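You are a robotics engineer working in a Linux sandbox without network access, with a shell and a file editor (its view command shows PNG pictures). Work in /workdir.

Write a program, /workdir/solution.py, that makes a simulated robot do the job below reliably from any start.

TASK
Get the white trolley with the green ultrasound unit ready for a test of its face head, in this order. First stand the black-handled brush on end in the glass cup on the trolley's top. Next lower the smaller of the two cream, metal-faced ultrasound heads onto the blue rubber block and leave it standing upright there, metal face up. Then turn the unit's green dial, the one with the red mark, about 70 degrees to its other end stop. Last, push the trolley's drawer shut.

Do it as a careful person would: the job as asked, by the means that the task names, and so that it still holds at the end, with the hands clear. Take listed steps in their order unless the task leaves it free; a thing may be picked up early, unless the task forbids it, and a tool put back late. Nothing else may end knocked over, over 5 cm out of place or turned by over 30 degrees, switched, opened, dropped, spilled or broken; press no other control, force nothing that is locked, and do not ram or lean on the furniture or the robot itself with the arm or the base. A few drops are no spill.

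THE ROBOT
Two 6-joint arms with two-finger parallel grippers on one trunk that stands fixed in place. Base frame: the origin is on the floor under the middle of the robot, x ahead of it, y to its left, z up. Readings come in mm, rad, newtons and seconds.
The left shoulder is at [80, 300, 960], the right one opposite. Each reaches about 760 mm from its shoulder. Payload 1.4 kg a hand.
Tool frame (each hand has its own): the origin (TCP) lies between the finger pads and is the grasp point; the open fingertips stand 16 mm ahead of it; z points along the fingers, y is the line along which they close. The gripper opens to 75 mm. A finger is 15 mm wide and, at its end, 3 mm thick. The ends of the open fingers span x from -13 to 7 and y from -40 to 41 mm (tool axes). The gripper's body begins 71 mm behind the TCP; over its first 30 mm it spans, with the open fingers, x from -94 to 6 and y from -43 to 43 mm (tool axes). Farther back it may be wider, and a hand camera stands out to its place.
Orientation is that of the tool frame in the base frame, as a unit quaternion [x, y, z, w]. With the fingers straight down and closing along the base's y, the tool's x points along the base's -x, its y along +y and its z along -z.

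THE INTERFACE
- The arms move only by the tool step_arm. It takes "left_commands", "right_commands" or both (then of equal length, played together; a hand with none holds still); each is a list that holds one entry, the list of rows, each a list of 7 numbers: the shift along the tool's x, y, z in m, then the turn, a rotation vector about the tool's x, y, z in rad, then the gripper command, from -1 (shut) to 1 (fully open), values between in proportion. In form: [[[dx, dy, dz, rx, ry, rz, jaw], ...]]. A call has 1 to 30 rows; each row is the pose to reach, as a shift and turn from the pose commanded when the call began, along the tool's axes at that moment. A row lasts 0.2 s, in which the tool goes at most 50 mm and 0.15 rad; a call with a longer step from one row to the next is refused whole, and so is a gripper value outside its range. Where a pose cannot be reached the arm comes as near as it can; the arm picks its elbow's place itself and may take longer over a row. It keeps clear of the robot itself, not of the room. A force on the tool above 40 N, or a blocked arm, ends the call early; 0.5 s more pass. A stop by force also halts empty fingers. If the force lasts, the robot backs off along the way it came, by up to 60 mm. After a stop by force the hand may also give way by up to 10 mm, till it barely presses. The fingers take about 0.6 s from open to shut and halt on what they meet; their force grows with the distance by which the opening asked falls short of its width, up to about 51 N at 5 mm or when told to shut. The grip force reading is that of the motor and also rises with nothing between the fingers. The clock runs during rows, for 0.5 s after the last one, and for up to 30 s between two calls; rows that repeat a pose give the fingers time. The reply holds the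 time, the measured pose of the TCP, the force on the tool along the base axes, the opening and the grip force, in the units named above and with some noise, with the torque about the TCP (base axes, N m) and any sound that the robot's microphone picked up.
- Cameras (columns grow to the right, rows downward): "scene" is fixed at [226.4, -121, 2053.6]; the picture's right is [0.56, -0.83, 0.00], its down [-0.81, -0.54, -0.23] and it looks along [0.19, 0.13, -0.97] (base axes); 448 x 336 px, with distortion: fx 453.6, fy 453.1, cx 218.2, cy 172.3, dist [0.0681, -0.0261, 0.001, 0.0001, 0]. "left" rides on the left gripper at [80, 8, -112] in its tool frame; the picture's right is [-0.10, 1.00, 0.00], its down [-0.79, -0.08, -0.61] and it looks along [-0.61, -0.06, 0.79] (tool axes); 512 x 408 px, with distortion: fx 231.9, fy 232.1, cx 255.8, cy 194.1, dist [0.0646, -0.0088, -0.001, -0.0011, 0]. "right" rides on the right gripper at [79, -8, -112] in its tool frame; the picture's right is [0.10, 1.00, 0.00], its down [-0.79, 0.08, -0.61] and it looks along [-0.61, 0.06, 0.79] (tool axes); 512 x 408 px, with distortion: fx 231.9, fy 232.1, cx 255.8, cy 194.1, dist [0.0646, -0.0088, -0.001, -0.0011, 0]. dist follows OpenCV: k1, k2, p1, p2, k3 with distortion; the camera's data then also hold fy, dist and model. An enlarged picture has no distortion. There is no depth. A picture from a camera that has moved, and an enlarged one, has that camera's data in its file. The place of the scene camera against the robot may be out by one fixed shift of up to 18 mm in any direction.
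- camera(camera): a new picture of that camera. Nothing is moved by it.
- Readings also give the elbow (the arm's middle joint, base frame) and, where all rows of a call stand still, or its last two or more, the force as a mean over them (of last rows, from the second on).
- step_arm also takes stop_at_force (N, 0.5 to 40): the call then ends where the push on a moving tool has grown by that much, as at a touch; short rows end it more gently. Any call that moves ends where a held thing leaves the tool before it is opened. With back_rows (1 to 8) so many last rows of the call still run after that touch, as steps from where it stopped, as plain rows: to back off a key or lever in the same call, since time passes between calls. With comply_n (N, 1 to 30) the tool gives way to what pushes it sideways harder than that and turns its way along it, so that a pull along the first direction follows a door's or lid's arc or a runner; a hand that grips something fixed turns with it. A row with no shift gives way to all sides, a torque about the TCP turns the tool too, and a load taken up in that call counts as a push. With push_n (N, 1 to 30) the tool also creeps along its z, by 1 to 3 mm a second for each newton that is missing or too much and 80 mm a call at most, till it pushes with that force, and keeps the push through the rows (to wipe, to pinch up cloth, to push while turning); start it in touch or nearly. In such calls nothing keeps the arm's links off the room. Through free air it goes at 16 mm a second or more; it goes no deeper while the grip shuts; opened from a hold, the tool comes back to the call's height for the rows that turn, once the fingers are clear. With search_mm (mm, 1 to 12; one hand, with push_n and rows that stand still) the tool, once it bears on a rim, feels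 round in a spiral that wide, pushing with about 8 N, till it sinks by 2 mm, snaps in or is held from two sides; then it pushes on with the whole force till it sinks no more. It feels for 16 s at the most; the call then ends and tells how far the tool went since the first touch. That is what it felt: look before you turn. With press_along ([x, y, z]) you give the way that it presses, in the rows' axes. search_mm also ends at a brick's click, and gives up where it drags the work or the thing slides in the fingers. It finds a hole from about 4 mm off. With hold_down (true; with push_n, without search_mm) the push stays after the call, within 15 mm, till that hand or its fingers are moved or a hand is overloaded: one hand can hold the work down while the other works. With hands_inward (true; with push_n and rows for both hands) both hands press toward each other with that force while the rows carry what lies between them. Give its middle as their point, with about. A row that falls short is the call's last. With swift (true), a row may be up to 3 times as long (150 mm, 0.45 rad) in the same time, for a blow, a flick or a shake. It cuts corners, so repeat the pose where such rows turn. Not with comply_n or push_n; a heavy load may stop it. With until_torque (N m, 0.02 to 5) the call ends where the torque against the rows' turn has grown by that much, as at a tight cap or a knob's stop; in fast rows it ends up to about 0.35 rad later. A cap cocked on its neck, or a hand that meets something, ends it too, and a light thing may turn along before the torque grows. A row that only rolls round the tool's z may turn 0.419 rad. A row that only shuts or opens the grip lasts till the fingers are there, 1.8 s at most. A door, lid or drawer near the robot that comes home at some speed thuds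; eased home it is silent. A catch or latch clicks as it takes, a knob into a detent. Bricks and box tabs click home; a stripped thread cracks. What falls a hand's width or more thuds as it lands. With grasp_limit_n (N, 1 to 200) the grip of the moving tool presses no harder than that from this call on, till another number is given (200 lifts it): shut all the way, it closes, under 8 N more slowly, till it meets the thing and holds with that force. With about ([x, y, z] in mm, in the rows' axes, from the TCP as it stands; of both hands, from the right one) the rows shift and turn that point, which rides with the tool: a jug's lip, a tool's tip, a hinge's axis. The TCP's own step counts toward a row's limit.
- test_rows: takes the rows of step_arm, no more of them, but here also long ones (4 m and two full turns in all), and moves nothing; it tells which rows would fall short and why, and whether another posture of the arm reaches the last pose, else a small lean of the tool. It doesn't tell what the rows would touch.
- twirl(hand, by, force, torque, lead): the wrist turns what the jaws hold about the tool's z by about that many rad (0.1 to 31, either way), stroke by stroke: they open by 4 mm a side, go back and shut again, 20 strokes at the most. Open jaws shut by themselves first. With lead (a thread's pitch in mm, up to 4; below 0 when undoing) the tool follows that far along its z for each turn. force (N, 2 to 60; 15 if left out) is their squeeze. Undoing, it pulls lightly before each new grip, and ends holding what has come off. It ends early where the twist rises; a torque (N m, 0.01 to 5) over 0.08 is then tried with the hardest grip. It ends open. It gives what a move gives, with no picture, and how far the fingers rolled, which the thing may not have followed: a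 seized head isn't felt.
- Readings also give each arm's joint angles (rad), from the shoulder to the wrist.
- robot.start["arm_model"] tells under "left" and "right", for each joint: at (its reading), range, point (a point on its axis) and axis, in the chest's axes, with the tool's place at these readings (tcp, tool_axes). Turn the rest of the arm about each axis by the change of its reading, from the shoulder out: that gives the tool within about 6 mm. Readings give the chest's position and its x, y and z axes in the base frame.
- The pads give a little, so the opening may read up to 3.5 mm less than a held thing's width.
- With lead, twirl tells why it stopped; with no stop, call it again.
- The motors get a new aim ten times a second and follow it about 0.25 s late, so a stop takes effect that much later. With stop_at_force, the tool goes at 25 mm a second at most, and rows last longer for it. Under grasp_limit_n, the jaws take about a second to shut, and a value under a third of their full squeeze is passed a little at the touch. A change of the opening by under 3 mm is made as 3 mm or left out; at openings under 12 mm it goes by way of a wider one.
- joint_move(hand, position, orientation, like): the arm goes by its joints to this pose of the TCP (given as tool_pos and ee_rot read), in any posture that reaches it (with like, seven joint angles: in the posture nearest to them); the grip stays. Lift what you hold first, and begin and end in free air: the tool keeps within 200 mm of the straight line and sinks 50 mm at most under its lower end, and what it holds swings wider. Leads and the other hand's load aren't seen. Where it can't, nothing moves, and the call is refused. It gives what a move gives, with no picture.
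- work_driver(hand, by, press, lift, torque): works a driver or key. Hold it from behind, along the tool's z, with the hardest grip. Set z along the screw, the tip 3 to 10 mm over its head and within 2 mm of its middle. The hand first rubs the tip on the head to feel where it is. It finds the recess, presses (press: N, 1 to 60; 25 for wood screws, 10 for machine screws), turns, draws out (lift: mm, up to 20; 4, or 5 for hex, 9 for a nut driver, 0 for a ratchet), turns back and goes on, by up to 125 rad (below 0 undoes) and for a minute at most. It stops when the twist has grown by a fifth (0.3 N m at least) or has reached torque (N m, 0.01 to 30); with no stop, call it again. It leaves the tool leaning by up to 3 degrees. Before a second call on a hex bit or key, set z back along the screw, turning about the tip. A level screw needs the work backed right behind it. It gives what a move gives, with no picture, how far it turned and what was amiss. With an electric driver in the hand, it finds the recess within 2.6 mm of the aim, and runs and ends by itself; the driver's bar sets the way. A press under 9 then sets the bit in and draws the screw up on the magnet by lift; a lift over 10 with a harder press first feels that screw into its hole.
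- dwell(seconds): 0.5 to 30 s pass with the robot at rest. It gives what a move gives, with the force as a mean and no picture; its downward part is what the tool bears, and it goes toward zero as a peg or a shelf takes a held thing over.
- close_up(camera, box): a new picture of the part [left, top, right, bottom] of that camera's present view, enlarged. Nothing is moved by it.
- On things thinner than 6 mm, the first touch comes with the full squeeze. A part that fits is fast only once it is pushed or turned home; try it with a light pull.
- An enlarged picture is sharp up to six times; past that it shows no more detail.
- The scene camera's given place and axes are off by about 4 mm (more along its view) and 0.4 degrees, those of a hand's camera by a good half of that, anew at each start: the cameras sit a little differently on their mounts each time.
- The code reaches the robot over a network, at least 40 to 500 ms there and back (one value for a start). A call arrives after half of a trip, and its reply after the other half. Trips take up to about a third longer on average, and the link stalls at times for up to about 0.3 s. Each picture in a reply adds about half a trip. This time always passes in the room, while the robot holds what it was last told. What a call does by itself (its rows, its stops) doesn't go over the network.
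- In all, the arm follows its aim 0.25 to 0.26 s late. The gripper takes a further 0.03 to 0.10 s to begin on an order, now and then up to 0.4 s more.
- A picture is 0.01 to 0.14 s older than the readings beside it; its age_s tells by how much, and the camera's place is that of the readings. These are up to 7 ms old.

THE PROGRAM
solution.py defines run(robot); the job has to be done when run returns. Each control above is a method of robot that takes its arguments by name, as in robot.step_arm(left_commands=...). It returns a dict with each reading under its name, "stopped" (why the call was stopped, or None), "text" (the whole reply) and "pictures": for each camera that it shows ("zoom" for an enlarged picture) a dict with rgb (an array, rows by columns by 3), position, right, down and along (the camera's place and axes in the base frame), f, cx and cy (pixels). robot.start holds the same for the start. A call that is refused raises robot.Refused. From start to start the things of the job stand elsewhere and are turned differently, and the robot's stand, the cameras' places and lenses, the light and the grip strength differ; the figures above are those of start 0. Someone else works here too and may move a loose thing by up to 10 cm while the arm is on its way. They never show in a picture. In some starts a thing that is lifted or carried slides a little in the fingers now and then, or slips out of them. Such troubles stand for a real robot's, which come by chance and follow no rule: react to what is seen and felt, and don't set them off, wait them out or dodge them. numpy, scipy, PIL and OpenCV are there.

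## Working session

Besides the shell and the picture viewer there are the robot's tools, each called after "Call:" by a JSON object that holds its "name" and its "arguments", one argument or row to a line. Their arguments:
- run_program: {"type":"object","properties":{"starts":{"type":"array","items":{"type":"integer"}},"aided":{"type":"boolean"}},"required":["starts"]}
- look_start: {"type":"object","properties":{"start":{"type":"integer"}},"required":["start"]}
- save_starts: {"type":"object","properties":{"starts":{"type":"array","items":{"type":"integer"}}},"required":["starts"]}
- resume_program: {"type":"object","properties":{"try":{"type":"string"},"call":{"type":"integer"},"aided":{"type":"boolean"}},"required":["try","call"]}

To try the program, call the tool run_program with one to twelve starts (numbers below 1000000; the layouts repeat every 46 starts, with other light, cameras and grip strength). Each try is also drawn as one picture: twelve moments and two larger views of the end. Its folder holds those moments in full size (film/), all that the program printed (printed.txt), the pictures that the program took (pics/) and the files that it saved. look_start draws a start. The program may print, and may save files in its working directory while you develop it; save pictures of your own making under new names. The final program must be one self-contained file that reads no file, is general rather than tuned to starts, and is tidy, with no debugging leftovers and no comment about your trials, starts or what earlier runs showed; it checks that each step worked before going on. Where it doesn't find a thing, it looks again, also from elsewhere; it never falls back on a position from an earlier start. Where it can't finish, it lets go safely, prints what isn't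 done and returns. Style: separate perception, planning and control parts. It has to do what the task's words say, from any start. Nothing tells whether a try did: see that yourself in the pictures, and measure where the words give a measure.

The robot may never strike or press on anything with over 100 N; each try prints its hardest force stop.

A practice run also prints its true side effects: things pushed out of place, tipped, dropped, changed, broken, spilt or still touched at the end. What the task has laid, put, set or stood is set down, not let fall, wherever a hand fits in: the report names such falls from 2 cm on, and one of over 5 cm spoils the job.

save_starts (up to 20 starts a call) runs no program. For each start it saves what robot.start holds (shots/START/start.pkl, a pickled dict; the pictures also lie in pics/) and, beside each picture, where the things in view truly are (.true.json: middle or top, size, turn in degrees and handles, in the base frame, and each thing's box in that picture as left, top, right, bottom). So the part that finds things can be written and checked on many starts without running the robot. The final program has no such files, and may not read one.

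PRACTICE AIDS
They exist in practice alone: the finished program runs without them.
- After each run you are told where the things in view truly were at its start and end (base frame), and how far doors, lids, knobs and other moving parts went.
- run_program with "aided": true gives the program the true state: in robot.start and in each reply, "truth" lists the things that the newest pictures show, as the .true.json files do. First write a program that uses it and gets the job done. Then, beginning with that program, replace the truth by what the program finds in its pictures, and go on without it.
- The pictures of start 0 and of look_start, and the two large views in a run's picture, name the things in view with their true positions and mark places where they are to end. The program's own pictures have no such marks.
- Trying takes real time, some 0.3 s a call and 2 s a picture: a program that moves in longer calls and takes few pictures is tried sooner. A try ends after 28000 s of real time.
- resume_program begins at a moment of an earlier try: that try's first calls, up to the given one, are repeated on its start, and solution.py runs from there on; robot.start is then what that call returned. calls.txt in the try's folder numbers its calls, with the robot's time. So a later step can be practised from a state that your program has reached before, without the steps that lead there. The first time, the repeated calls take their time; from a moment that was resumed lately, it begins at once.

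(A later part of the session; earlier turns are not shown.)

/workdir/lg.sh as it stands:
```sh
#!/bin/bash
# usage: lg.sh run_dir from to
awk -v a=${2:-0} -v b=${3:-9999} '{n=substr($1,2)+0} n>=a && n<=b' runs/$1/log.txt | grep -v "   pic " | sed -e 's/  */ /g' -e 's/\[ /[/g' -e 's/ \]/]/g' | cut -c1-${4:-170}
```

Call:
{"name": "run_program", "arguments": {
  "starts": [147,149,155,160,161,163,164,165,167,168,170,171],
  "aided": true
}}

```text
start 147: the program ran to its end; ended at 269 s after 122 calls; force stops 0; side effects: none; picture: runs/025_start147/film.png
truly, at the start (base frame, mm): mask brush middle [546.0, -87.0, 770.0], turned -45.0 degrees; stick cup middle [489.0, 255.0, 810.0], turned -130.0 degrees; face ultrasound head middle [445.0, 16.0, 834.0], turned -34.0 degrees; test block middle [394.0, 148.0, 783.0], turned -138.0 degrees; ultrasound unit head dial middle [660.0, -146.0, 853.0], turned to 0.0 degrees (shut 0.0, open 70.0); white trolley drawer middle [505.0, -61.0, 671.0], slid to 100.0 (shut 0.0, open 270.0); lip wands box middle [548.0, 315.0, 796.0], turned -45.0 degrees; ultrasound unit power button middle [479.0, 48.0, 857.0], slid to -0.0 (shut 0.0, open 2.0); eye shield middle [426.0, 103.0, 654.0], turned -49.0 degrees; ultrasound unit start button middle [578.0, -51.0, 857.0], slid to -0.0 (shut 0.0, open 2.0); ultrasound unit cord middle [687.0, 326.0, 763.0]; body ultrasound head middle [598.0, 194.0, 1106.0], turned -135.0 degrees; gel pad sachet middle [556.0, -120.0, 651.0], turned -42.0 degrees; eye shield middle [379.0, 53.0, 654.0], turned -41.0 degrees; gel pad sachet middle [624.0, -188.0, 651.0], turned -42.0 degrees; gel pad sachet middle [489.0, -53.0, 651.0], turned -46.0 degrees
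truly, at the end (base frame, mm): mask brush middle [499.0, 272.0, 849.0], turned 65.0 degrees; stick cup middle [489.0, 256.0, 810.0], turned -130.0 degrees; face ultrasound head middle [392.0, 146.0, 870.0], turned -49.0 degrees; test block middle [394.0, 148.0, 783.0], turned -138.0 degrees; ultrasound unit head dial middle [660.0, -146.0, 853.0], turned to 70.0 degrees (shut 0.0, open 70.0); white trolley drawer middle [576.0, 10.0, 671.0], slid to -0.0 (shut 0.0, open 270.0); lip wands box middle [548.0, 315.0, 796.0], turned -45.0 degrees; body ultrasound head middle [598.0, 194.0, 1106.0], turned -135.0 degrees
truly, parts that move: ultrasound unit head dial turns from 0 (shut) to 70 (open) degrees: 0 at the start, 0 to 70 on the way, 70 at the end; white trolley drawer slides from 0 (shut) to 270 (open) mm: 100 at the start, -0 to 100 on the way, -0 at the end; ultrasound unit power button slides from 0 (shut) to 2 (open) mm: -0 at the start, -0 to -0 on the way, -0 at the end; ultrasound unit start button slides from 0 (shut) to 2 (open) mm: -0 at the start, -0 to -0 on the way, -0 at the end
The job is done.
calls 122 pics 61 468s

start 149: the program ran to its end; ended at 284 s after 154 calls; force stops 0; side effects: none; picture: runs/025_start149/film.png
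truly, at the start (base frame, mm): mask brush middle [541.0, -154.0, 770.0], turned 139.0 degrees; stick cup middle [476.0, 193.0, 810.0], turned -117.0 degrees; face ultrasound head middle [378.0, 11.0, 834.0], turned -135.0 degrees; test block middle [410.0, 99.0, 783.0], turned -135.0 degrees; ultrasound unit head dial middle [660.0, -217.0, 853.0], turned to 0.0 degrees (shut 0.0, open 70.0); white trolley drawer middle [505.0, -131.0, 671.0], slid to 100.0 (shut 0.0, open 270.0); lip wands box middle [548.0, 244.0, 796.0], turned -45.0 degrees; ultrasound unit start button middle [578.0, -122.0, 857.0], slid to -0.0 (shut 0.0, open 2.0); ultrasound unit power button middle [479.0, -23.0, 857.0], slid to -0.0 (shut 0.0, open 2.0); gel pad sachet middle [556.0, -191.0, 651.0], turned -42.0 degrees; gel pad sachet middle [489.0, -124.0, 651.0], turned -46.0 degrees; ultrasound unit cord middle [687.0, 255.0, 763.0]; gel pad sachet middle [624.0, -259.0, 651.0], turned -42.0 degrees; eye shield middle [426.0, 32.0, 654.0], turned -49.0 degrees; body ultrasound head middle [598.0, 124.0, 1106.0], turned -135.0 degrees; eye shield middle [379.0, -18.0, 654.0], turned -41.0 degrees
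truly, at the end (base frame, mm): mask brush middle [488.0, 198.0, 857.0], turned -139.0 degrees; stick cup middle [476.0, 193.0, 810.0], turned -117.0 degrees; face ultrasound head middle [408.0, 96.0, 870.0], turned -140.0 degrees; test block middle [410.0, 99.0, 783.0], turned -135.0 degrees; ultrasound unit head dial middle [660.0, -217.0, 853.0], turned to 70.0 degrees (shut 0.0, open 70.0); white trolley drawer middle [576.0, -61.0, 671.0], slid to -0.0 (shut 0.0, open 270.0); lip wands box middle [548.0, 244.0, 796.0], turned -45.0 degrees
truly, parts that move: ultrasound unit head dial turns from 0 (shut) to 70 (open) degrees: 0 at the start, 0 to 70 on the way, 70 at the end; white trolley drawer slides from 0 (shut) to 270 (open) mm: 100 at the start, -0 to 100 on the way, -0 at the end; ultrasound unit start button slides from 0 (shut) to 2 (open) mm: -0 at the start, -0 to -0 on the way, -0 at the end; ultrasound unit power button slides from 0 (shut) to 2 (open) mm: -0 at the start, -0 to -0 on the way, -0 at the end
Setback: the left arm was stopped: stopped in row 7 (left hand): the held thing left the tool; the commanded pose is now the measured one
Setback: the head is not in the fingers
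The job is done.
calls 154 pics 77 514s

start 155: the program ran to its end; ended at 247 s after 123 calls; force stops 0; side effects: none; picture: runs/025_start155/film.png
truly, at the start (base frame, mm): mask brush middle [543.0, -81.0, 770.0], turned 126.0 degrees; stick cup middle [491.0, 238.0, 810.0], turned -27.0 degrees; face ultrasound head middle [378.0, 81.0, 834.0], turned -135.0 degrees; test block middle [410.0, 170.0, 783.0], turned -135.0 degrees; ultrasound unit head dial middle [660.0, -146.0, 853.0], turned to 0.0 degrees (shut 0.0, open 70.0); white trolley drawer middle [505.0, -61.0, 671.0], slid to 100.0 (shut 0.0, open 270.0); lip wands box middle [548.0, 315.0, 796.0], turned -45.0 degrees; ultrasound unit power button middle [479.0, 48.0, 857.0], slid to -0.0 (shut 0.0, open 2.0); ultrasound unit start button middle [578.0, -51.0, 857.0], slid to -0.0 (shut 0.0, open 2.0); eye shield middle [426.0, 103.0, 654.0], turned -49.0 degrees; ultrasound unit cord middle [687.0, 326.0, 763.0]; body ultrasound head middle [598.0, 194.0, 1106.0], turned -135.0 degrees; gel pad sachet middle [556.0, -120.0, 651.0], turned -42.0 degrees; eye shield middle [379.0, 53.0, 654.0], turned -41.0 degrees; gel pad sachet middle [624.0, -188.0, 651.0], turned -42.0 degrees; gel pad sachet middle [489.0, -53.0, 651.0], turned -46.0 degrees
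truly, at the end (base frame, mm): mask brush middle [496.0, 258.0, 853.0], turned 78.0 degrees; stick cup middle [492.0, 239.0, 810.0], turned -27.0 degrees; face ultrasound head middle [413.0, 172.0, 870.0], turned -150.0 degrees; test block middle [410.0, 170.0, 783.0], turned -135.0 degrees; ultrasound unit head dial middle [660.0, -146.0, 853.0], turned to 69.9 degrees (shut 0.0, open 70.0); white trolley drawer middle [576.0, 10.0, 671.0], slid to -0.0 (shut 0.0, open 270.0); lip wands box middle [548.0, 315.0, 796.0], turned -45.0 degrees; body ultrasound head middle [598.0, 194.0, 1106.0], turned -135.0 degrees
truly, parts that move: ultrasound unit head dial turns from 0 (shut) to 70 (open) degrees: 0 at the start, 0 to 70 on the way, 69.9 at the end; white trolley drawer slides from 0 (shut) to 270 (open) mm: 100 at the start, -0 to 100 on the way, -0 at the end; ultrasound unit power button slides from 0 (shut) to 2 (open) mm: -0 at the start, -0 to -0 on the way, -0 at the end; ultrasound unit start button slides from 0 (shut) to 2 (open) mm: -0 at the start, -0 to -0 on the way, -0 at the end
The job is done.
calls 123 pics 61 432s

start 160: the program ran to its end; ended at 253 s after 147 calls; force stops 0; side effects: none; picture: runs/025_start160/film.png
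truly, at the start (base frame, mm): mask brush middle [546.0, -87.0, 770.0], turned -45.0 degrees; stick cup middle [491.0, 255.0, 810.0], turned -140.0 degrees; face ultrasound head middle [378.0, 81.0, 834.0], turned -135.0 degrees; test block middle [410.0, 170.0, 783.0], turned -135.0 degrees; ultrasound unit head dial middle [660.0, -146.0, 853.0], turned to 0.0 degrees (shut 0.0, open 70.0); white trolley drawer middle [505.0, -61.0, 671.0], slid to 100.0 (shut 0.0, open 270.0); lip wands box middle [548.0, 315.0, 796.0], turned -45.0 degrees; ultrasound unit power button middle [479.0, 48.0, 857.0], slid to -0.0 (shut 0.0, open 2.0); eye shield middle [426.0, 103.0, 654.0], turned -49.0 degrees; ultrasound unit start button middle [578.0, -51.0, 857.0], slid to -0.0 (shut 0.0, open 2.0); ultrasound unit cord middle [687.0, 326.0, 763.0]; body ultrasound head middle [598.0, 194.0, 1106.0], turned -135.0 degrees; gel pad sachet middle [556.0, -120.0, 651.0], turned -42.0 degrees; eye shield middle [379.0, 53.0, 654.0], turned -41.0 degrees; gel pad sachet middle [624.0, -188.0, 651.0], turned -42.0 degrees; gel pad sachet middle [489.0, -53.0, 651.0], turned -46.0 degrees
truly, at the end (base frame, mm): mask brush middle [499.0, 273.0, 849.0], turned 72.0 degrees; stick cup middle [491.0, 256.0, 810.0], turned -140.0 degrees; face ultrasound head middle [414.0, 169.0, 870.0], turned -151.0 degrees; test block middle [410.0, 170.0, 783.0], turned -135.0 degrees; ultrasound unit head dial middle [660.0, -146.0, 853.0], turned to 69.8 degrees (shut 0.0, open 70.0); white trolley drawer middle [576.0, 10.0, 671.0], slid to -0.0 (shut 0.0, open 270.0); lip wands box middle [548.0, 315.0, 796.0], turned -45.0 degrees; body ultrasound head middle [598.0, 194.0, 1106.0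], turned -135.0 degrees
truly, parts that move: ultrasound unit head dial turns from 0 (shut) to 70 (open) degrees: 0 at the start, 0 to 70 on the way, 69.8 at the end; white trolley drawer slides from 0 (shut) to 270 (open) mm: 100 at the start, -0 to 100 on the way, -0 at the end; ultrasound unit power button slides from 0 (shut) to 2 (open) mm: -0 at the start, -0 to -0 on the way, -0 at the end; ultrasound unit start button slides from 0 (shut) to 2 (open) mm: -0 at the start, -0 to -0 on the way, -0 at the end
Setback: the brush has been moved
The job is done.
calls 147 pics 77 472s

start 161: the program ran to its end; ended at 748 s after 335 calls; force stops 1, the hardest at 40 N; side effects: eye shield was pushed out of place; picture: runs/025_start161/film.png
truly, at the start (base frame, mm): mask brush middle [481.0, -29.0, 770.0], turned -49.0 degrees; stick cup middle [487.0, 233.0, 810.0], turned -47.0 degrees; face ultrasound head middle [378.0, 81.0, 834.0], turned -135.0 degrees; test block middle [410.0, 170.0, 783.0], turned -135.0 degrees; ultrasound unit head dial middle [660.0, -146.0, 853.0], turned to 0.0 degrees (shut 0.0, open 70.0); white trolley drawer middle [505.0, -61.0, 671.0], slid to 100.0 (shut 0.0, open 270.0); lip wands box middle [548.0, 315.0, 796.0], turned -45.0 degrees; ultrasound unit power button middle [479.0, 48.0, 857.0], slid to -0.0 (shut 0.0, open 2.0); ultrasound unit start button middle [578.0, -51.0, 857.0], slid to -0.0 (shut 0.0, open 2.0); eye shield middle [426.0, 103.0, 654.0], turned -49.0 degrees; ultrasound unit cord middle [687.0, 326.0, 763.0]; body ultrasound head middle [598.0, 194.0, 1106.0], turned -135.0 degrees; gel pad sachet middle [556.0, -120.0, 651.0], turned -42.0 degrees; gel pad sachet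 middle [624.0, -188.0, 651.0], turned -42.0 degrees; eye shield middle [379.0, 53.0, 654.0], turned -41.0 degrees; gel pad sachet middle [489.0, -53.0, 651.0], turned -46.0 degrees
truly, at the end (base frame, mm): mask brush middle [506.0, 237.0, 849.0], turned 11.0 degrees; stick cup middle [488.0, 233.0, 810.0], turned -47.0 degrees; face ultrasound head middle [405.0, 171.0, 870.0], turned -144.0 degrees; test block middle [410.0, 170.0, 783.0], turned -135.0 degrees; ultrasound unit head dial middle [660.0, -146.0, 853.0], turned to 70.0 degrees (shut 0.0, open 70.0); white trolley drawer middle [576.0, 10.0, 671.0], slid to -0.0 (shut 0.0, open 270.0); lip wands box middle [548.0, 315.0, 796.0], turned -45.0 degrees; body ultrasound head middle [598.0, 194.0, 1106.0], turned -135.0 degrees
truly, parts that move: ultrasound unit head dial turns from 0 (shut) to 70 (open) degrees: 0 at the start, 0 to 70 on the way, 70 at the end; white trolley drawer slides from 0 (shut) to 270 (open) mm: 100 at the start, -0 to 199.1 on the way, -0 at the end; ultrasound unit power button slides from 0 (shut) to 2 (open) mm: -0 at the start, -0 to -0 on the way, -0 at the end; ultrasound unit start button slides from 0 (shut) to 2 (open) mm: -0 at the start, -0 to -0 on the way, -0 at the end
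Setback: the brush has been moved
Setback: the head, as it was held, could not go onto the block
Setback: the head, as it was held, could not go onto the block
Setback: the head has been moved
Setback: the head, as it was held, could not go onto the block
Setback: the right arm was stopped: stopped in row 10 (right hand): the held thing left the tool; the commanded pose is now the measured one
Setback: the right arm was stopped: stopped in row 8 (right hand): the force on the tool passed its limit at 40 N (the readings are from after the stop); the commanded pose is now the measured one
The job is done.
calls 335 pics 154 1258s

start 163: the program ran to its end; ended at 232 s after 131 calls; force stops 1, the hardest at 40 N; side effects: none; picture: runs/025_start163/film.png
truly, at the start (base frame, mm): mask brush middle [499.0, -32.0, 770.0], turned -41.0 degrees; stick cup middle [477.0, 251.0, 810.0], turned -135.0 degrees; face ultrasound head middle [378.0, 81.0, 834.0], turned -135.0 degrees; test block middle [410.0, 170.0, 783.0], turned -135.0 degrees; ultrasound unit head dial middle [660.0, -146.0, 853.0], turned to 0.0 degrees (shut 0.0, open 70.0); white trolley drawer middle [505.0, -61.0, 671.0], slid to 100.0 (shut 0.0, open 270.0); lip wands box middle [548.0, 315.0, 796.0], turned -45.0 degrees; ultrasound unit power button middle [479.0, 48.0, 857.0], slid to -0.0 (shut 0.0, open 2.0); eye shield middle [426.0, 103.0, 654.0], turned -49.0 degrees; ultrasound unit start button middle [578.0, -51.0, 857.0], slid to -0.0 (shut 0.0, open 2.0); ultrasound unit cord middle [687.0, 326.0, 763.0]; body ultrasound head middle [598.0, 194.0, 1106.0], turned -135.0 degrees; gel pad sachet middle [556.0, -120.0, 651.0], turned -42.0 degrees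; eye shield middle [379.0, 53.0, 654.0], turned -41.0 degrees; gel pad sachet middle [624.0, -188.0, 651.0], turned -42.0 degrees; gel pad sachet middle [489.0, -53.0, 651.0], turned -46.0 degrees
truly, at the end (base frame, mm): mask brush middle [493.0, 262.0, 849.0], turned 33.0 degrees; stick cup middle [478.0, 251.0, 810.0], turned -135.0 degrees; face ultrasound head middle [413.0, 171.0, 870.0], turned -150.0 degrees; test block middle [410.0, 170.0, 783.0], turned -135.0 degrees; ultrasound unit head dial middle [660.0, -146.0, 853.0], turned to 70.0 degrees (shut 0.0, open 70.0); white trolley drawer middle [576.0, 10.0, 671.0], slid to -0.0 (shut 0.0, open 270.0); lip wands box middle [548.0, 315.0, 796.0], turned -45.0 degrees; body ultrasound head middle [598.0, 194.0, 1106.0], turned -135.0 degrees
truly, parts that move: ultrasound unit head dial turns from 0 (shut) to 70 (open) degrees: 0 at the start, 0 to 70 on the way, 70 at the end; white trolley drawer slides from 0 (shut) to 270 (open) mm: 100 at the start, -0 to 100 on the way, -0 at the end; ultrasound unit power button slides from 0 (shut) to 2 (open) mm: -0 at the start, -0 to -0 on the way, -0 at the end; ultrasound unit start button slides from 0 (shut) to 2 (open) mm: -0 at the start, -0 to -0 on the way, -0 at the end
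Setback: the right arm was stopped: stopped in row 17 (right hand): the force on the tool passed its limit at 40 N (the readings are from after the stop); the commanded pose is now the measured one
The job is done.
calls 131 pics 63 429s

start 164: the program ran to its end; ended at 287 s after 128 calls; force stops 0; side effects: none; picture: runs/025_start164/film.png
truly, at the start (base frame, mm): mask brush middle [582.0, -145.0, 770.0], turned -46.0 degrees; stick cup middle [496.0, 239.0, 810.0], turned 96.0 degrees; face ultrasound head middle [444.0, 21.0, 834.0], turned 40.0 degrees; test block middle [410.0, 170.0, 783.0], turned -135.0 degrees; ultrasound unit head dial middle [660.0, -146.0, 853.0], turned to 0.0 degrees (shut 0.0, open 70.0); white trolley drawer middle [505.0, -61.0, 671.0], slid to 100.0 (shut 0.0, open 270.0); lip wands box middle [548.0, 315.0, 796.0], turned -45.0 degrees; ultrasound unit power button middle [479.0, 48.0, 857.0], slid to -0.0 (shut 0.0, open 2.0); eye shield middle [426.0, 103.0, 654.0], turned -49.0 degrees; ultrasound unit start button middle [578.0, -51.0, 857.0], slid to -0.0 (shut 0.0, open 2.0); ultrasound unit cord middle [687.0, 326.0, 763.0]; body ultrasound head middle [598.0, 194.0, 1106.0], turned -135.0 degrees; gel pad sachet middle [556.0, -120.0, 651.0], turned -42.0 degrees; eye shield middle [379.0, 53.0, 654.0], turned -41.0 degrees; gel pad sachet middle [624.0, -188.0, 651.0], turned -42.0 degrees; gel pad sachet middle [489.0, -53.0, 651.0], turned -46.0 degrees
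truly, at the end (base frame, mm): mask brush middle [513.0, 247.0, 851.0], turned 41.0 degrees; stick cup middle [497.0, 239.0, 810.0], turned 96.0 degrees; face ultrasound head middle [412.0, 167.0, 870.0], turned 25.0 degrees; test block middle [410.0, 170.0, 783.0], turned -135.0 degrees; ultrasound unit head dial middle [660.0, -146.0, 853.0], turned to 70.0 degrees (shut 0.0, open 70.0); white trolley drawer middle [576.0, 10.0, 671.0], slid to -0.0 (shut 0.0, open 270.0); lip wands box middle [548.0, 315.0, 796.0], turned -45.0 degrees; body ultrasound head middle [598.0, 194.0, 1106.0], turned -135.0 degrees
truly, parts that move: ultrasound unit head dial turns from 0 (shut) to 70 (open) degrees: 0 at the start, 0 to 70 on the way, 70 at the end; white trolley drawer slides from 0 (shut) to 270 (open) mm: 100 at the start, -0 to 100 on the way, -0 at the end; ultrasound unit power button slides from 0 (shut) to 2 (open) mm: -0 at the start, -0 to -0 on the way, -0 at the end; ultrasound unit start button slides from 0 (shut) to 2 (open) mm: -0 at the start, -0 to -0 on the way, -0 at the end
The job is done.
calls 128 pics 66 495s

start 165: the program ran to its end; ended at 336 s after 168 calls; force stops 0; side effects: none; picture: runs/025_start165/film.png
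truly, at the start (base frame, mm): mask brush middle [561.0, -92.0, 770.0], turned -59.0 degrees; stick cup middle [488.0, 249.0, 810.0], turned -162.0 degrees; face ultrasound head middle [378.0, 81.0, 834.0], turned -135.0 degrees; test block middle [410.0, 170.0, 783.0], turned -135.0 degrees; ultrasound unit head dial middle [660.0, -146.0, 853.0], turned to 0.0 degrees (shut 0.0, open 70.0); white trolley drawer middle [505.0, -61.0, 671.0], slid to 100.0 (shut 0.0, open 270.0); lip wands box middle [548.0, 315.0, 796.0], turned -45.0 degrees; ultrasound unit power button middle [479.0, 48.0, 857.0], slid to -0.0 (shut 0.0, open 2.0); eye shield middle [426.0, 103.0, 654.0], turned -49.0 degrees; ultrasound unit start button middle [578.0, -51.0, 857.0], slid to -0.0 (shut 0.0, open 2.0); ultrasound unit cord middle [687.0, 326.0, 763.0]; body ultrasound head middle [598.0, 194.0, 1106.0], turned -135.0 degrees; gel pad sachet middle [556.0, -120.0, 651.0], turned -42.0 degrees; eye shield middle [379.0, 53.0, 654.0], turned -41.0 degrees; gel pad sachet middle [624.0, -188.0, 651.0], turned -42.0 degrees; gel pad sachet middle [489.0, -53.0, 651.0], turned -46.0 degrees
truly, at the end (base frame, mm): mask brush middle [504.0, 260.0, 849.0], turned 29.0 degrees; stick cup middle [488.0, 249.0, 810.0], turned -162.0 degrees; face ultrasound head middle [415.0, 170.0, 870.0], turned -158.0 degrees; test block middle [410.0, 170.0, 783.0], turned -135.0 degrees; ultrasound unit head dial middle [660.0, -146.0, 853.0], turned to 70.0 degrees (shut 0.0, open 70.0); white trolley drawer middle [576.0, 10.0, 671.0], slid to -0.0 (shut 0.0, open 270.0); lip wands box middle [548.0, 315.0, 796.0], turned -45.0 degrees; body ultrasound head middle [598.0, 194.0, 1106.0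], turned -135.0 degrees
truly, parts that move: ultrasound unit head dial turns from 0 (shut) to 70 (open) degrees: 0 at the start, 0 to 70 on the way, 70 at the end; white trolley drawer slides from 0 (shut) to 270 (open) mm: 100 at the start, -0 to 100 on the way, -0 at the end; ultrasound unit power button slides from 0 (shut) to 2 (open) mm: -0 at the start, -0 to -0 on the way, -0 at the end; ultrasound unit start button slides from 0 (shut) to 2 (open) mm: -0 at the start, -0 to -0 on the way, -0 at the end
Setback: the brush is not where it was
Setback: the left arm was stopped: stopped in row 9 (left hand): the held thing left the tool; the commanded pose is now the measured one
The job is done.
calls 168 pics 82 598s

start 167: the program ran to its end; ended at 231 s after 121 calls; force stops 0; side effects: none; picture: runs/025_start167/film.png
truly, at the start (base frame, mm): mask brush middle [566.0, -125.0, 770.0], turned 134.0 degrees; stick cup middle [484.0, 242.0, 810.0], turned -122.0 degrees; face ultrasound head middle [335.0, 116.0, 834.0], turned -135.0 degrees; test block middle [410.0, 170.0, 783.0], turned -135.0 degrees; ultrasound unit head dial middle [660.0, -146.0, 853.0], turned to 0.0 degrees (shut 0.0, open 70.0); white trolley drawer middle [505.0, -61.0, 671.0], slid to 100.0 (shut 0.0, open 270.0); lip wands box middle [548.0, 315.0, 796.0], turned -45.0 degrees; ultrasound unit power button middle [479.0, 48.0, 857.0], slid to -0.0 (shut 0.0, open 2.0); eye shield middle [426.0, 103.0, 654.0], turned -49.0 degrees; ultrasound unit cord middle [687.0, 326.0, 763.0]; ultrasound unit start button middle [578.0, -51.0, 857.0], slid to -0.0 (shut 0.0, open 2.0); body ultrasound head middle [598.0, 194.0, 1106.0], turned -135.0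 degrees; gel pad sachet middle [556.0, -120.0, 651.0], turned -42.0 degrees; eye shield middle [379.0, 53.0, 654.0], turned -41.0 degrees; gel pad sachet middle [624.0, -188.0, 651.0], turned -42.0 degrees; gel pad sachet middle [489.0, -53.0, 651.0], turned -46.0 degrees
truly, at the end (base frame, mm): mask brush middle [479.0, 262.0, 854.0], turned 99.0 degrees; stick cup middle [484.0, 242.0, 810.0], turned -122.0 degrees; face ultrasound head middle [413.0, 169.0, 870.0], turned -136.0 degrees; test block middle [410.0, 170.0, 783.0], turned -135.0 degrees; ultrasound unit head dial middle [660.0, -146.0, 853.0], turned to 70.0 degrees (shut 0.0, open 70.0); white trolley drawer middle [576.0, 10.0, 671.0], slid to -0.0 (shut 0.0, open 270.0); lip wands box middle [548.0, 315.0, 796.0], turned -45.0 degrees; body ultrasound head middle [598.0, 194.0, 1106.0], turned -135.0 degrees
truly, parts that move: ultrasound unit head dial turns from 0 (shut) to 70 (open) degrees: 0 at the start, 0 to 70 on the way, 70 at the end; white trolley drawer slides from 0 (shut) to 270 (open) mm: 100 at the start, -0 to 100 on the way, -0 at the end; ultrasound unit power button slides from 0 (shut) to 2 (open) mm: -0 at the start, -0 to -0 on the way, -0 at the end; ultrasound unit start button slides from 0 (shut) to 2 (open) mm: -0 at the start, -0 to -0 on the way, -0 at the end
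The job is done.
calls 121 pics 61 426s

start 168: the program ran to its end; ended at 319 s after 164 calls; force stops 0; side effects: none; picture: runs/025_start168/film.png
truly, at the start (base frame, mm): mask brush middle [476.0, -27.0, 770.0], turned 131.0 degrees; stick cup middle [478.0, 242.0, 810.0], turned 123.0 degrees; face ultrasound head middle [378.0, 81.0, 834.0], turned -135.0 degrees; test block middle [410.0, 170.0, 783.0], turned -135.0 degrees; ultrasound unit head dial middle [660.0, -146.0, 853.0], turned to 0.0 degrees (shut 0.0, open 70.0); white trolley drawer middle [505.0, -61.0, 671.0], slid to 100.0 (shut 0.0, open 270.0); lip wands box middle [548.0, 315.0, 796.0], turned -45.0 degrees; ultrasound unit power button middle [479.0, 48.0, 857.0], slid to -0.0 (shut 0.0, open 2.0); eye shield middle [426.0, 103.0, 654.0], turned -49.0 degrees; ultrasound unit start button middle [578.0, -51.0, 857.0], slid to -0.0 (shut 0.0, open 2.0); ultrasound unit cord middle [687.0, 326.0, 763.0]; body ultrasound head middle [598.0, 194.0, 1106.0], turned -135.0 degrees; gel pad sachet middle [556.0, -120.0, 651.0], turned -42.0 degrees; eye shield middle [379.0, 53.0, 654.0], turned -41.0 degrees; gel pad sachet middle [624.0, -188.0, 651.0], turned -42.0 degrees; gel pad sachet middle [489.0, -53.0, 651.0], turned -46.0 degrees
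truly, at the end (base frame, mm): mask brush middle [486.0, 259.0, 849.0], turned 67.0 degrees; stick cup middle [478.0, 242.0, 810.0], turned 123.0 degrees; face ultrasound head middle [409.0, 169.0, 870.0], turned -150.0 degrees; test block middle [410.0, 170.0, 783.0], turned -135.0 degrees; ultrasound unit head dial middle [660.0, -146.0, 853.0], turned to 70.0 degrees (shut 0.0, open 70.0); white trolley drawer middle [576.0, 10.0, 671.0], slid to -0.0 (shut 0.0, open 270.0); lip wands box middle [548.0, 315.0, 796.0], turned -45.0 degrees; body ultrasound head middle [598.0, 194.0, 1106.0], turned -135.0 degrees
truly, parts that move: ultrasound unit head dial turns from 0 (shut) to 70 (open) degrees: 0 at the start, 0 to 70 on the way, 70 at the end; white trolley drawer slides from 0 (shut) to 270 (open) mm: 100 at the start, -0 to 100 on the way, -0 at the end; ultrasound unit power button slides from 0 (shut) to 2 (open) mm: -0 at the start, -0 to -0 on the way, -0 at the end; ultrasound unit start button slides from 0 (shut) to 2 (open) mm: -0 at the start, -0 to -0 on the way, -0 at the end
Setback: the brush has been moved
The job is done.
calls 164 pics 80 566s

start 170: the program ran to its end; ended at 234 s after 122 calls; force stops 0; side effects: none; picture: runs/025_start170/film.png
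truly, at the start (base frame, mm): mask brush middle [628.0, -178.0, 770.0], turned 133.0 degrees; stick cup middle [477.0, 251.0, 810.0], turned -135.0 degrees; face ultrasound head middle [378.0, 81.0, 834.0], turned -135.0 degrees; test block middle [410.0, 170.0, 783.0], turned -135.0 degrees; ultrasound unit head dial middle [660.0, -146.0, 853.0], turned to 0.0 degrees (shut 0.0, open 70.0); white trolley drawer middle [505.0, -61.0, 671.0], slid to 100.0 (shut 0.0, open 270.0); lip wands box middle [548.0, 315.0, 796.0], turned -45.0 degrees; ultrasound unit power button middle [479.0, 48.0, 857.0], slid to -0.0 (shut 0.0, open 2.0); eye shield middle [426.0, 103.0, 654.0], turned -49.0 degrees; ultrasound unit start button middle [578.0, -51.0, 857.0], slid to -0.0 (shut 0.0, open 2.0); ultrasound unit cord middle [687.0, 326.0, 763.0]; body ultrasound head middle [598.0, 194.0, 1106.0], turned -135.0 degrees; gel pad sachet middle [556.0, -120.0, 651.0], turned -42.0 degrees; eye shield middle [379.0, 53.0, 654.0], turned -41.0 degrees; gel pad sachet middle [624.0, -188.0, 651.0], turned -42.0 degrees; gel pad sachet middle [489.0, -53.0, 651.0], turned -46.0 degrees
truly, at the end (base frame, mm): mask brush middle [494.0, 265.0, 854.0], turned 35.0 degrees; stick cup middle [478.0, 251.0, 810.0], turned -135.0 degrees; face ultrasound head middle [411.0, 169.0, 870.0], turned -136.0 degrees; test block middle [410.0, 170.0, 783.0], turned -135.0 degrees; ultrasound unit head dial middle [660.0, -146.0, 853.0], turned to 70.0 degrees (shut 0.0, open 70.0); white trolley drawer middle [576.0, 10.0, 671.0], slid to -0.0 (shut 0.0, open 270.0); lip wands box middle [548.0, 315.0, 796.0], turned -45.0 degrees; body ultrasound head middle [598.0, 194.0, 1106.0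], turned -135.0 degrees
truly, parts that move: ultrasound unit head dial turns from 0 (shut) to 70 (open) degrees: 0 at the start, 0 to 70 on the way, 70 at the end; white trolley drawer slides from 0 (shut) to 270 (open) mm: 100 at the start, -0 to 100 on the way, -0 at the end; ultrasound unit power button slides from 0 (shut) to 2 (open) mm: -0 at the start, -0 to -0 on the way, -0 at the end; ultrasound unit start button slides from 0 (shut) to 2 (open) mm: -0 at the start, -0 to -0 on the way, -0 at the end
The job is done.
calls 122 pics 60 429s

start 171: the program ran to its end; ended at 241 s after 130 calls; force stops 0; side effects: none; picture: runs/025_start171/film.png
truly, at the start (base frame, mm): mask brush middle [578.0, -97.0, 770.0], turned 140.0 degrees; stick cup middle [495.0, 235.0, 810.0], turned -82.0 degrees; face ultrasound head middle [378.0, 81.0, 834.0], turned -135.0 degrees; test block middle [410.0, 170.0, 783.0], turned -135.0 degrees; ultrasound unit head dial middle [660.0, -146.0, 853.0], turned to 0.0 degrees (shut 0.0, open 70.0); white trolley drawer middle [505.0, -61.0, 671.0], slid to 100.0 (shut 0.0, open 270.0); lip wands box middle [548.0, 315.0, 796.0], turned -45.0 degrees; ultrasound unit power button middle [479.0, 48.0, 857.0], slid to -0.0 (shut 0.0, open 2.0); eye shield middle [426.0, 103.0, 654.0], turned -49.0 degrees; ultrasound unit start button middle [578.0, -51.0, 857.0], slid to -0.0 (shut 0.0, open 2.0); ultrasound unit cord middle [687.0, 326.0, 763.0]; body ultrasound head middle [598.0, 194.0, 1106.0], turned -135.0 degrees; gel pad sachet middle [556.0, -120.0, 651.0], turned -42.0 degrees; eye shield middle [379.0, 53.0, 654.0], turned -41.0 degrees; gel pad sachet middle [624.0, -188.0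, 651.0], turned -42.0 degrees; gel pad sachet middle [489.0, -53.0, 651.0], turned -46.0 degrees
truly, at the end (base frame, mm): mask brush middle [501.0, 256.0, 856.0], turned 61.0 degrees; stick cup middle [495.0, 235.0, 810.0], turned -82.0 degrees; face ultrasound head middle [413.0, 168.0, 870.0], turned -150.0 degrees; test block middle [410.0, 170.0, 783.0], turned -135.0 degrees; ultrasound unit head dial middle [660.0, -146.0, 853.0], turned to 70.0 degrees (shut 0.0, open 70.0); white trolley drawer middle [576.0, 10.0, 671.0], slid to -0.0 (shut 0.0, open 270.0); lip wands box middle [548.0, 315.0, 796.0], turned -45.0 degrees; body ultrasound head middle [598.0, 194.0, 1106.0], turned -135.0 degrees
truly, parts that move: ultrasound unit head dial turns from 0 (shut) to 70 (open) degrees: 0 at the start, 0 to 70 on the way, 70 at the end; white trolley drawer slides from 0 (shut) to 270 (open) mm: 100 at the start, -0 to 100 on the way, -0 at the end; ultrasound unit power button slides from 0 (shut) to 2 (open) mm: -0 at the start, -0 to -0 on the way, -0 at the end; ultrasound unit start button slides from 0 (shut) to 2 (open) mm: -0 at the start, -0 to -0 on the way, -0 at the end
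The job is done.
calls 130 pics 65 440s
```

```bash
cd /workdir && grep -n "PRINT" runs/025_start161/log.txt | cut -c1-70; ./lg.sh 025_start161 78 190 150 | grep -v "align\|plan_view\|settle\|find_block\|find_cup\|brush" | head -90
```

```text
81:[34] PRINT Setback: the brush has been moved
203:[89] PRINT Setback: the head, as it was held, could not go onto th
364:[168] PRINT Setback: the head, as it was held, could not go onto t
392:[184] PRINT Setback: the head has been moved
455:[214] PRINT Setback: the head, as it was held, could not go onto t
482:[226] PRINT Setback: the right arm was stopped: stopped in row 10 
642:[309] PRINT Setback: the right arm was stopped: stopped in row 8 (
674:[332] PRINT The job is done.
677:[335] PRINT calls 335 pics 154 1258s
[80] find_held Match(v[16.72, 0.33, 14.46, -0.03] z807 s[99 97 115] f[92 74 57] e1835) 
[80] find_held Match(v[16.13, 2.92, 13.38, -0.01] z808 s[99 83 111] f[94 82 56] e3993) 2.5s
[80] review_head off 1.8 lean 0.2 7.2s
[81] TRUE face ultrasound head ((-223, 101, 870), -113, 7)
[81] line left at [-217.2 99.6 932.9] miss [16.9 5.7 23.8] [1.4 -5.2 -0.8] w48.6 F[-0.9 0.5 6.5] 9.1s
[83] find_held Match(v[18.23, 0.42, 12.54, 0.17] z799 s[99 96 113] f[84 74 56] e1688) 
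[83] find_held Match(v[17.72, 2.95, 11.8, 0.19] z800 s[99 86 109] f[91 79 55] e3714) 
[83] review_head off 28.0 lean 5.2 5.3s
[84] TRUE face ultrasound head ((-223, 102, 870), -114, 10)
[84] travel right at [74.6 -435.8 1043.5] miss [0.4 -0.4 -0.8] [-0.2 0.4 -0.] w28.2 F[-1.8 2.6 -2.9] dq [0.1 0.4 0.2 0.2 0.1 -0.1] 13.8s
[85] TRUE face ultrasound head ((-252, -21, 884), -97, 16)
[85] travel left at [-236.6 -15.3 946.7] miss [-0.7 -0.4 -2.1] [-0.6 0.1 -0.2] w48.6 F[3.4 -2.1 0.3] dq [-0.3 0. 0.4 0.3 -0.8 -0.1] 7.8s
[86] TRUE face ultrasound head ((-216, 2, 832), -98, 22)
[86] line left at [-195.2 9.3 892.6] miss [-1.5 -0.2 1.5] [-0.1 -0.1 -0.2] w48.4 F[-4.4 1.4 2.1] 4.2s
[87] TRUE face ultrasound head ((-209, 6, 830), -97, 29)
[87] line left at [-185.4 15. 887.] miss [8.3 5.5 11.9] [1.3 -2.2 0.4] w48.4 F[-0.4 -0.7 3.9] 3.2s
[88] REPLY None thud []
[88] TRUE face ultrasound head ((-171, -18, 668), -83, 85)
[88] TRUE white trolley drawer 100.4
[88] grip (70.0,) left at [-191.8 12.7 875.9] w69.5 F[0.7 -0.6 1.6] 2.4s
[89] TRUE face ultrasound head ((-171, -10, 668), -85, 85)
[89] PRINT Setback: the head, as it was held, could not go onto the block
[93] find_head Match(v[180.34, -13.64] z765 s[41 0 22] f[99 0 53] e312) 2.9s
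[94] travel left at [-516.7 162.3 1042.2] miss [-1. -1.1 -1.] [-0. -0. 0.1] w69.5 F[-0.5 -1.5 -2.4] dq [0.1 0.3 -0.5 -0.2 0. 0.] 7.9s
[95] travel right at [-140.2 -109.5 1093.1] miss [2.5 0. 2.3] [0. 0. 0.2] w28.2 F[-3.1 -2.1 -3.3] dq [-0.4 0.4 1. -0.7 0.3 -0.5] 4.1s
[99] find_head Match(v[144.6, 16.36] z765 s[99 99 127] f[84 57 42] e531) 
[100] travel right at [73.8 -436.2 1044.7] miss [-0.8 -1. -0.1] [-0.3 0.2 0.] w28.2 F[0.7 2.4 -0.9] dq [0. -0. 0. 0.3 0.2 0.1] 5.7s
[101] travel left at [-266.2 -8.7 964.4] miss [-1.5 -0.1 0.5] [0.1 -0.2 0.] w69.5 F[2.6 -0.9 0.5] dq [0. 0.6 0.4 0. 0.1 -0.1] 4.5s
[105] find_head Match(v[-199.64, 266.15] z765 s[41 99 76] f[72 1 61] e299) 
[106] travel left at [-515.9 163.4 1041.] miss [0.2 0.3 -2.5] [-0.4 -0. -0.1] w69.5 F[-0.9 -2.2 -2.1] dq [0.1 0.3 -0.3 -0.2 0.2 0.2] 5.8s
[107] travel right at [-151.8 -87.9 987.] miss [-0.3 -1.3 -1.3] [-0.2 0. 0.2] w28.2 F[0.3 -0.5 1.2] dq [-0. -0. 0.2 -0.2 0.1 -0.2] 4.5s
[110] find_head Match(v[-217.31, 129.86] z765 s[79 99 110] f[7 0 56] e182) 
[110] find_fallen_head Match(v[-161.0, -16.51, 0.15] z665 s[87 63 43] f[99 68 63] e903) 7.2s
[111] travel right at [74.9 -434.1 1045.2] miss [0.2 0.8 0.4] [0.1 0. 0.1] w28.2 F[0.5 0.4 -1.9] dq [-0.1 -0.1 0.2 0. -0.1 0.] 11.3s
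[112] travel left at [-299.5 -5.6 1079.7] miss [-0.9 -0.7 0.6] [-0.2 -0.4 0.1] w69.5 F[1.4 0. 0.5] dq [0.2 0.3 0.1 0. -0.1 -0.3] 6.5s
[115] find_head Match(v[-211.98, 248.92] z765 s[52 99 108] f[48 2 57] e270) 
[115] find_fallen_head Match(v[-72.5, -22.11, 2.81] z665 s[93 98 82] f[58 45 55] e731) 5.7s
[116] travel left at [-515.3 162.4 1041.7] miss [0.9 0.1 -1.4] [-0.5 0.1 0.1] w69.5 F[-1.8 -1.3 -3.2] dq [-0.1 0.5 0.1 0.1 0. 0.2] 13.7s
[117] travel right at [-91.4 -114.9 881.3] miss [-0.8 2.6 1.1] [0.8 0.1 0.] w28.2 F[-2.3 -1.8 0.8] dq [0.1 -0.2 -0. 0.6 -0.1 0.1] 4.2s
[120] find_head Match(v[-249.43, 227.58] z765 s[75 99 112] f[62 49 57] e827) 
[120] find_fallen_head Match(v[-159.83, -16.71, 0.06] z665 s[99 99 119] f[97 77 58] e2634) 5.6s
[120] plan_head None 
[120] plan_drawer_pull Plan(c1.0 clr16 p[-80. -136.6 806.] z[0. -0. -100.]) 
[120] plan_drawer_pull Plan(c1.1 clr18 p[40. -136.6 806.] z[0. -0. -100.]) 
[121] travel right at [72.8 -437.2 1039.] miss [-2.1 -2.1 -6.3] [-0.5 1. -0.1] w28.2 F[0. 0.9 -3.2] dq [0.2 -0.1 1.3 -0.3 -0. 0.1] 12.1s
[122] grip (0,) left at [-515.6 162.5 1041.6] w0.0 F[-1.5 -1.1 -1.6] 4.2s
[123] travel left at [-78.6 -84.7 807.3] miss [1.4 1.9 1.3] [0.2 -0.3 -0.2] w0.0 F[0.7 0.6 1.3] dq [-0.1 -0. -0.3 0. 0.2 -0.4] 10.3s
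[124] line left at [-80.5 -86.9 732.3] miss [-0.5 -0.3 1.3] [0.1 -0.1 0.] w0.0 F[0.1 0.8 2.2] 3.4s
[125] TRUE face ultrasound head ((-171, -64, 668), -85, 85)
[125] TRUE white trolley drawer 154.1
[125] line left at [-80.1 -151.7 731.4] miss [-0.1 11.9 0.4] [1.2 0.3 0.7] w0.0 F[0.1 4.3 1.8] 6.0s
[126] line left at [-82.5 -131.1 802.3] miss [-2.5 0.6 -3.7] [-0. 0.7 0.] w0.0 F[-0.4 -0.5 -2.5] 4.8s
[130] find_drawer Match(v[155.39] z708 s[99 99] f[89 99] e948) 
[133] find_fallen_head Match(v[-159.49, -64.53, 0.04] z665 s[99 99 119] f[99 80 64] e4983) 5.4s
[133] plan_head Move(c2.1 right Plan(c2.1 clr13 p[-173.2 -67.3 676.6] z[-20.1 32.3 -92.5]) Plan(c0.0 clr21 p[-222.3 16.2 887.1] z[-9.5 96.1 -25.9])) 
[134] travel left at [-516.7 162. 1044.1] miss [-0.9 -0.6 1.1] [0.3 0.1 0.1] w0.0 F[2.5 0. 2.7] dq [-0. 0.3 0.1 0. 0.3 -0.1] 14.9s
[135] grip (52.0,) right at [72.7 -437.2 1039.5] w52.1 F[-0.3 0.6 -2.6] 
[136] travel right at [-169.4 -76.6 885.] miss [-1.3 -1.2 0.6] [-0. 0.1 -0.] w52.1 F[-0.4 -1. 1.3] dq [0.1 -0.3 0.3 0. 0. 0.2] 5.0s
[137] find_fallen_head Match(v[-160.89, -63.15, 0.04] z665 s[98 46 90] f[98 68 64] e2023) 
[138] line right at [-173.4 -66.6 719.1] miss [0.2 0.9 0.6] [0.2 -0.1 -0.2] w52.1 F[-1.6 -1.9 1.9] 6.2s
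[139] find_fallen_head Match(v[-163.81, -62.85, 0.04] z665 s[91 79 79] f[95 74 71] e3025) 
[140] line right at [-177.5 -64.6 677.2] miss [0. 1. 0.5] [0.1 0.1 0.2] w52.1 F[-2. -2.5 2.2] 4.4s
[141] TRUE face ultrasound head ((-171, -61, 668), -85, 85)
[141] grip (0, 35) right at [-177.1 -63.2 676.2] w32.8 F[-2. -1.7 1.8] 2.5s
[142] TRUE face ultrasound head ((-167, -74, 872), -85, 86)
[142] line right at [-171.8 -76.7 880.6] miss [0.7 -3. -3.8] [-1.1 -0.1 0.] w32.8 F[4.5 5.5 -1.9] 6.9s
[143] TRUE face ultrasound head ((-280, 30, 937), 11, 43)
[144] TRUE face ultrasound head ((-232, 95, 882), 15, 9)
[144] travel right at [-229.1 82.1 878.9] miss [0.4 -6.1 -15.7] [-3. -0.3 0.2] w30.6 F[-0.4 0.3 1.] dq [0. 0.6 0.2 -2.3 -0.3 0.] 17.8s
[145] TRUE face ultrasound head ((-228, 86, 873), 15, 13)
[145] line right at [-226.6 71.8 874.2] miss [2.1 -6.8 -20.4] [-3.2 -0.6 -0.3] w30.6 F[2.8 3.8 -3.3] 2.6s
[146] find_held Match(v[-0.8, 0.96, 9.37, 0.19] z807 s[79 63 46] f[73 59 65] e1313) 
[147] TRUE face ultrasound head ((-226, 64, 878), 14, 2)
[148] TRUE face ultrasound head ((-228, 68, 887), 14, 1)
[149] TRUE face ultrasound head ((-228, 70, 895), 14, 1)
[149] line right at [-225. 55.5 892.8] miss [-0.4 0.3 -0.3] [-0. -0.1 0.2] w30.4 F[-1.1 0. -4.4] 11.6s
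[150] TRUE face ultrasound head ((-230, 93, 898), 14, 2)
[151] TRUE face ultrasound head ((-230, 94, 896), 14, 1)
[151] line right at [-228.2 79.3 893.8] miss [-0.4 0.6 0.7] [-0.2 -0.1 -0.] w30.4 F[-2.8 -2.1 0.7] 4.5s
[152] travel left at [-428.4 115.5 990.7] miss [0.6 1.3 -2.] [-0.5 0.2 0.2] w0.0 F[1.9 0. 0.8] dq [-0.1 0.5 -0. 0.5 -0.1 0.5] 5.3s
[155] find_held Match(v[0.04, -0.24, -0.25, -0.01] z829 s[97 99 118] f[91 96 69] e3080) 
[155] review_head off 1.1 lean 0.7 3.8s
[156] TRUE face ultrasound head ((-231, 97, 870), 14, 2)
[156] line right at [-228.2 82.9 867.7] miss [-0. 3.7 7.7] [1.2 0.4 -0.] w30.4 F[-3.1 -3. 2.9] 5.3s
[158] find_held Match(v[-0.21, -0.03, -0.37, 0.0] z803 s[97 99 121] f[88 98 68] e2773) 
[158] review_head off 336.9 lean 1.7 2.5s
[159] travel left at [-516.6 160.5 1044.7] miss [-0.3 -1.6 1.1] [0.3 0.2 -0.1] w0.0 F[0.1 -0.5 -1.4] dq [0.3 0.5 -0.2 0.1 0.3 -0.1] 6.9s
[160] TRUE face ultrasound head ((-271, -1, 908), -3, 59)
[161] TRUE face ultrasound head ((-173, -73, 864), -87, 97)
[161] travel right at [-170.4 -77.5 879.7] miss [2.2 -3.8 -4.7] [-1. -0.7 -0.1] w30.4 F[-3.4 -1.5 -3.] dq [0.1 0.2 -0.3 0.5 0.8 -0.3] 19.5s
```

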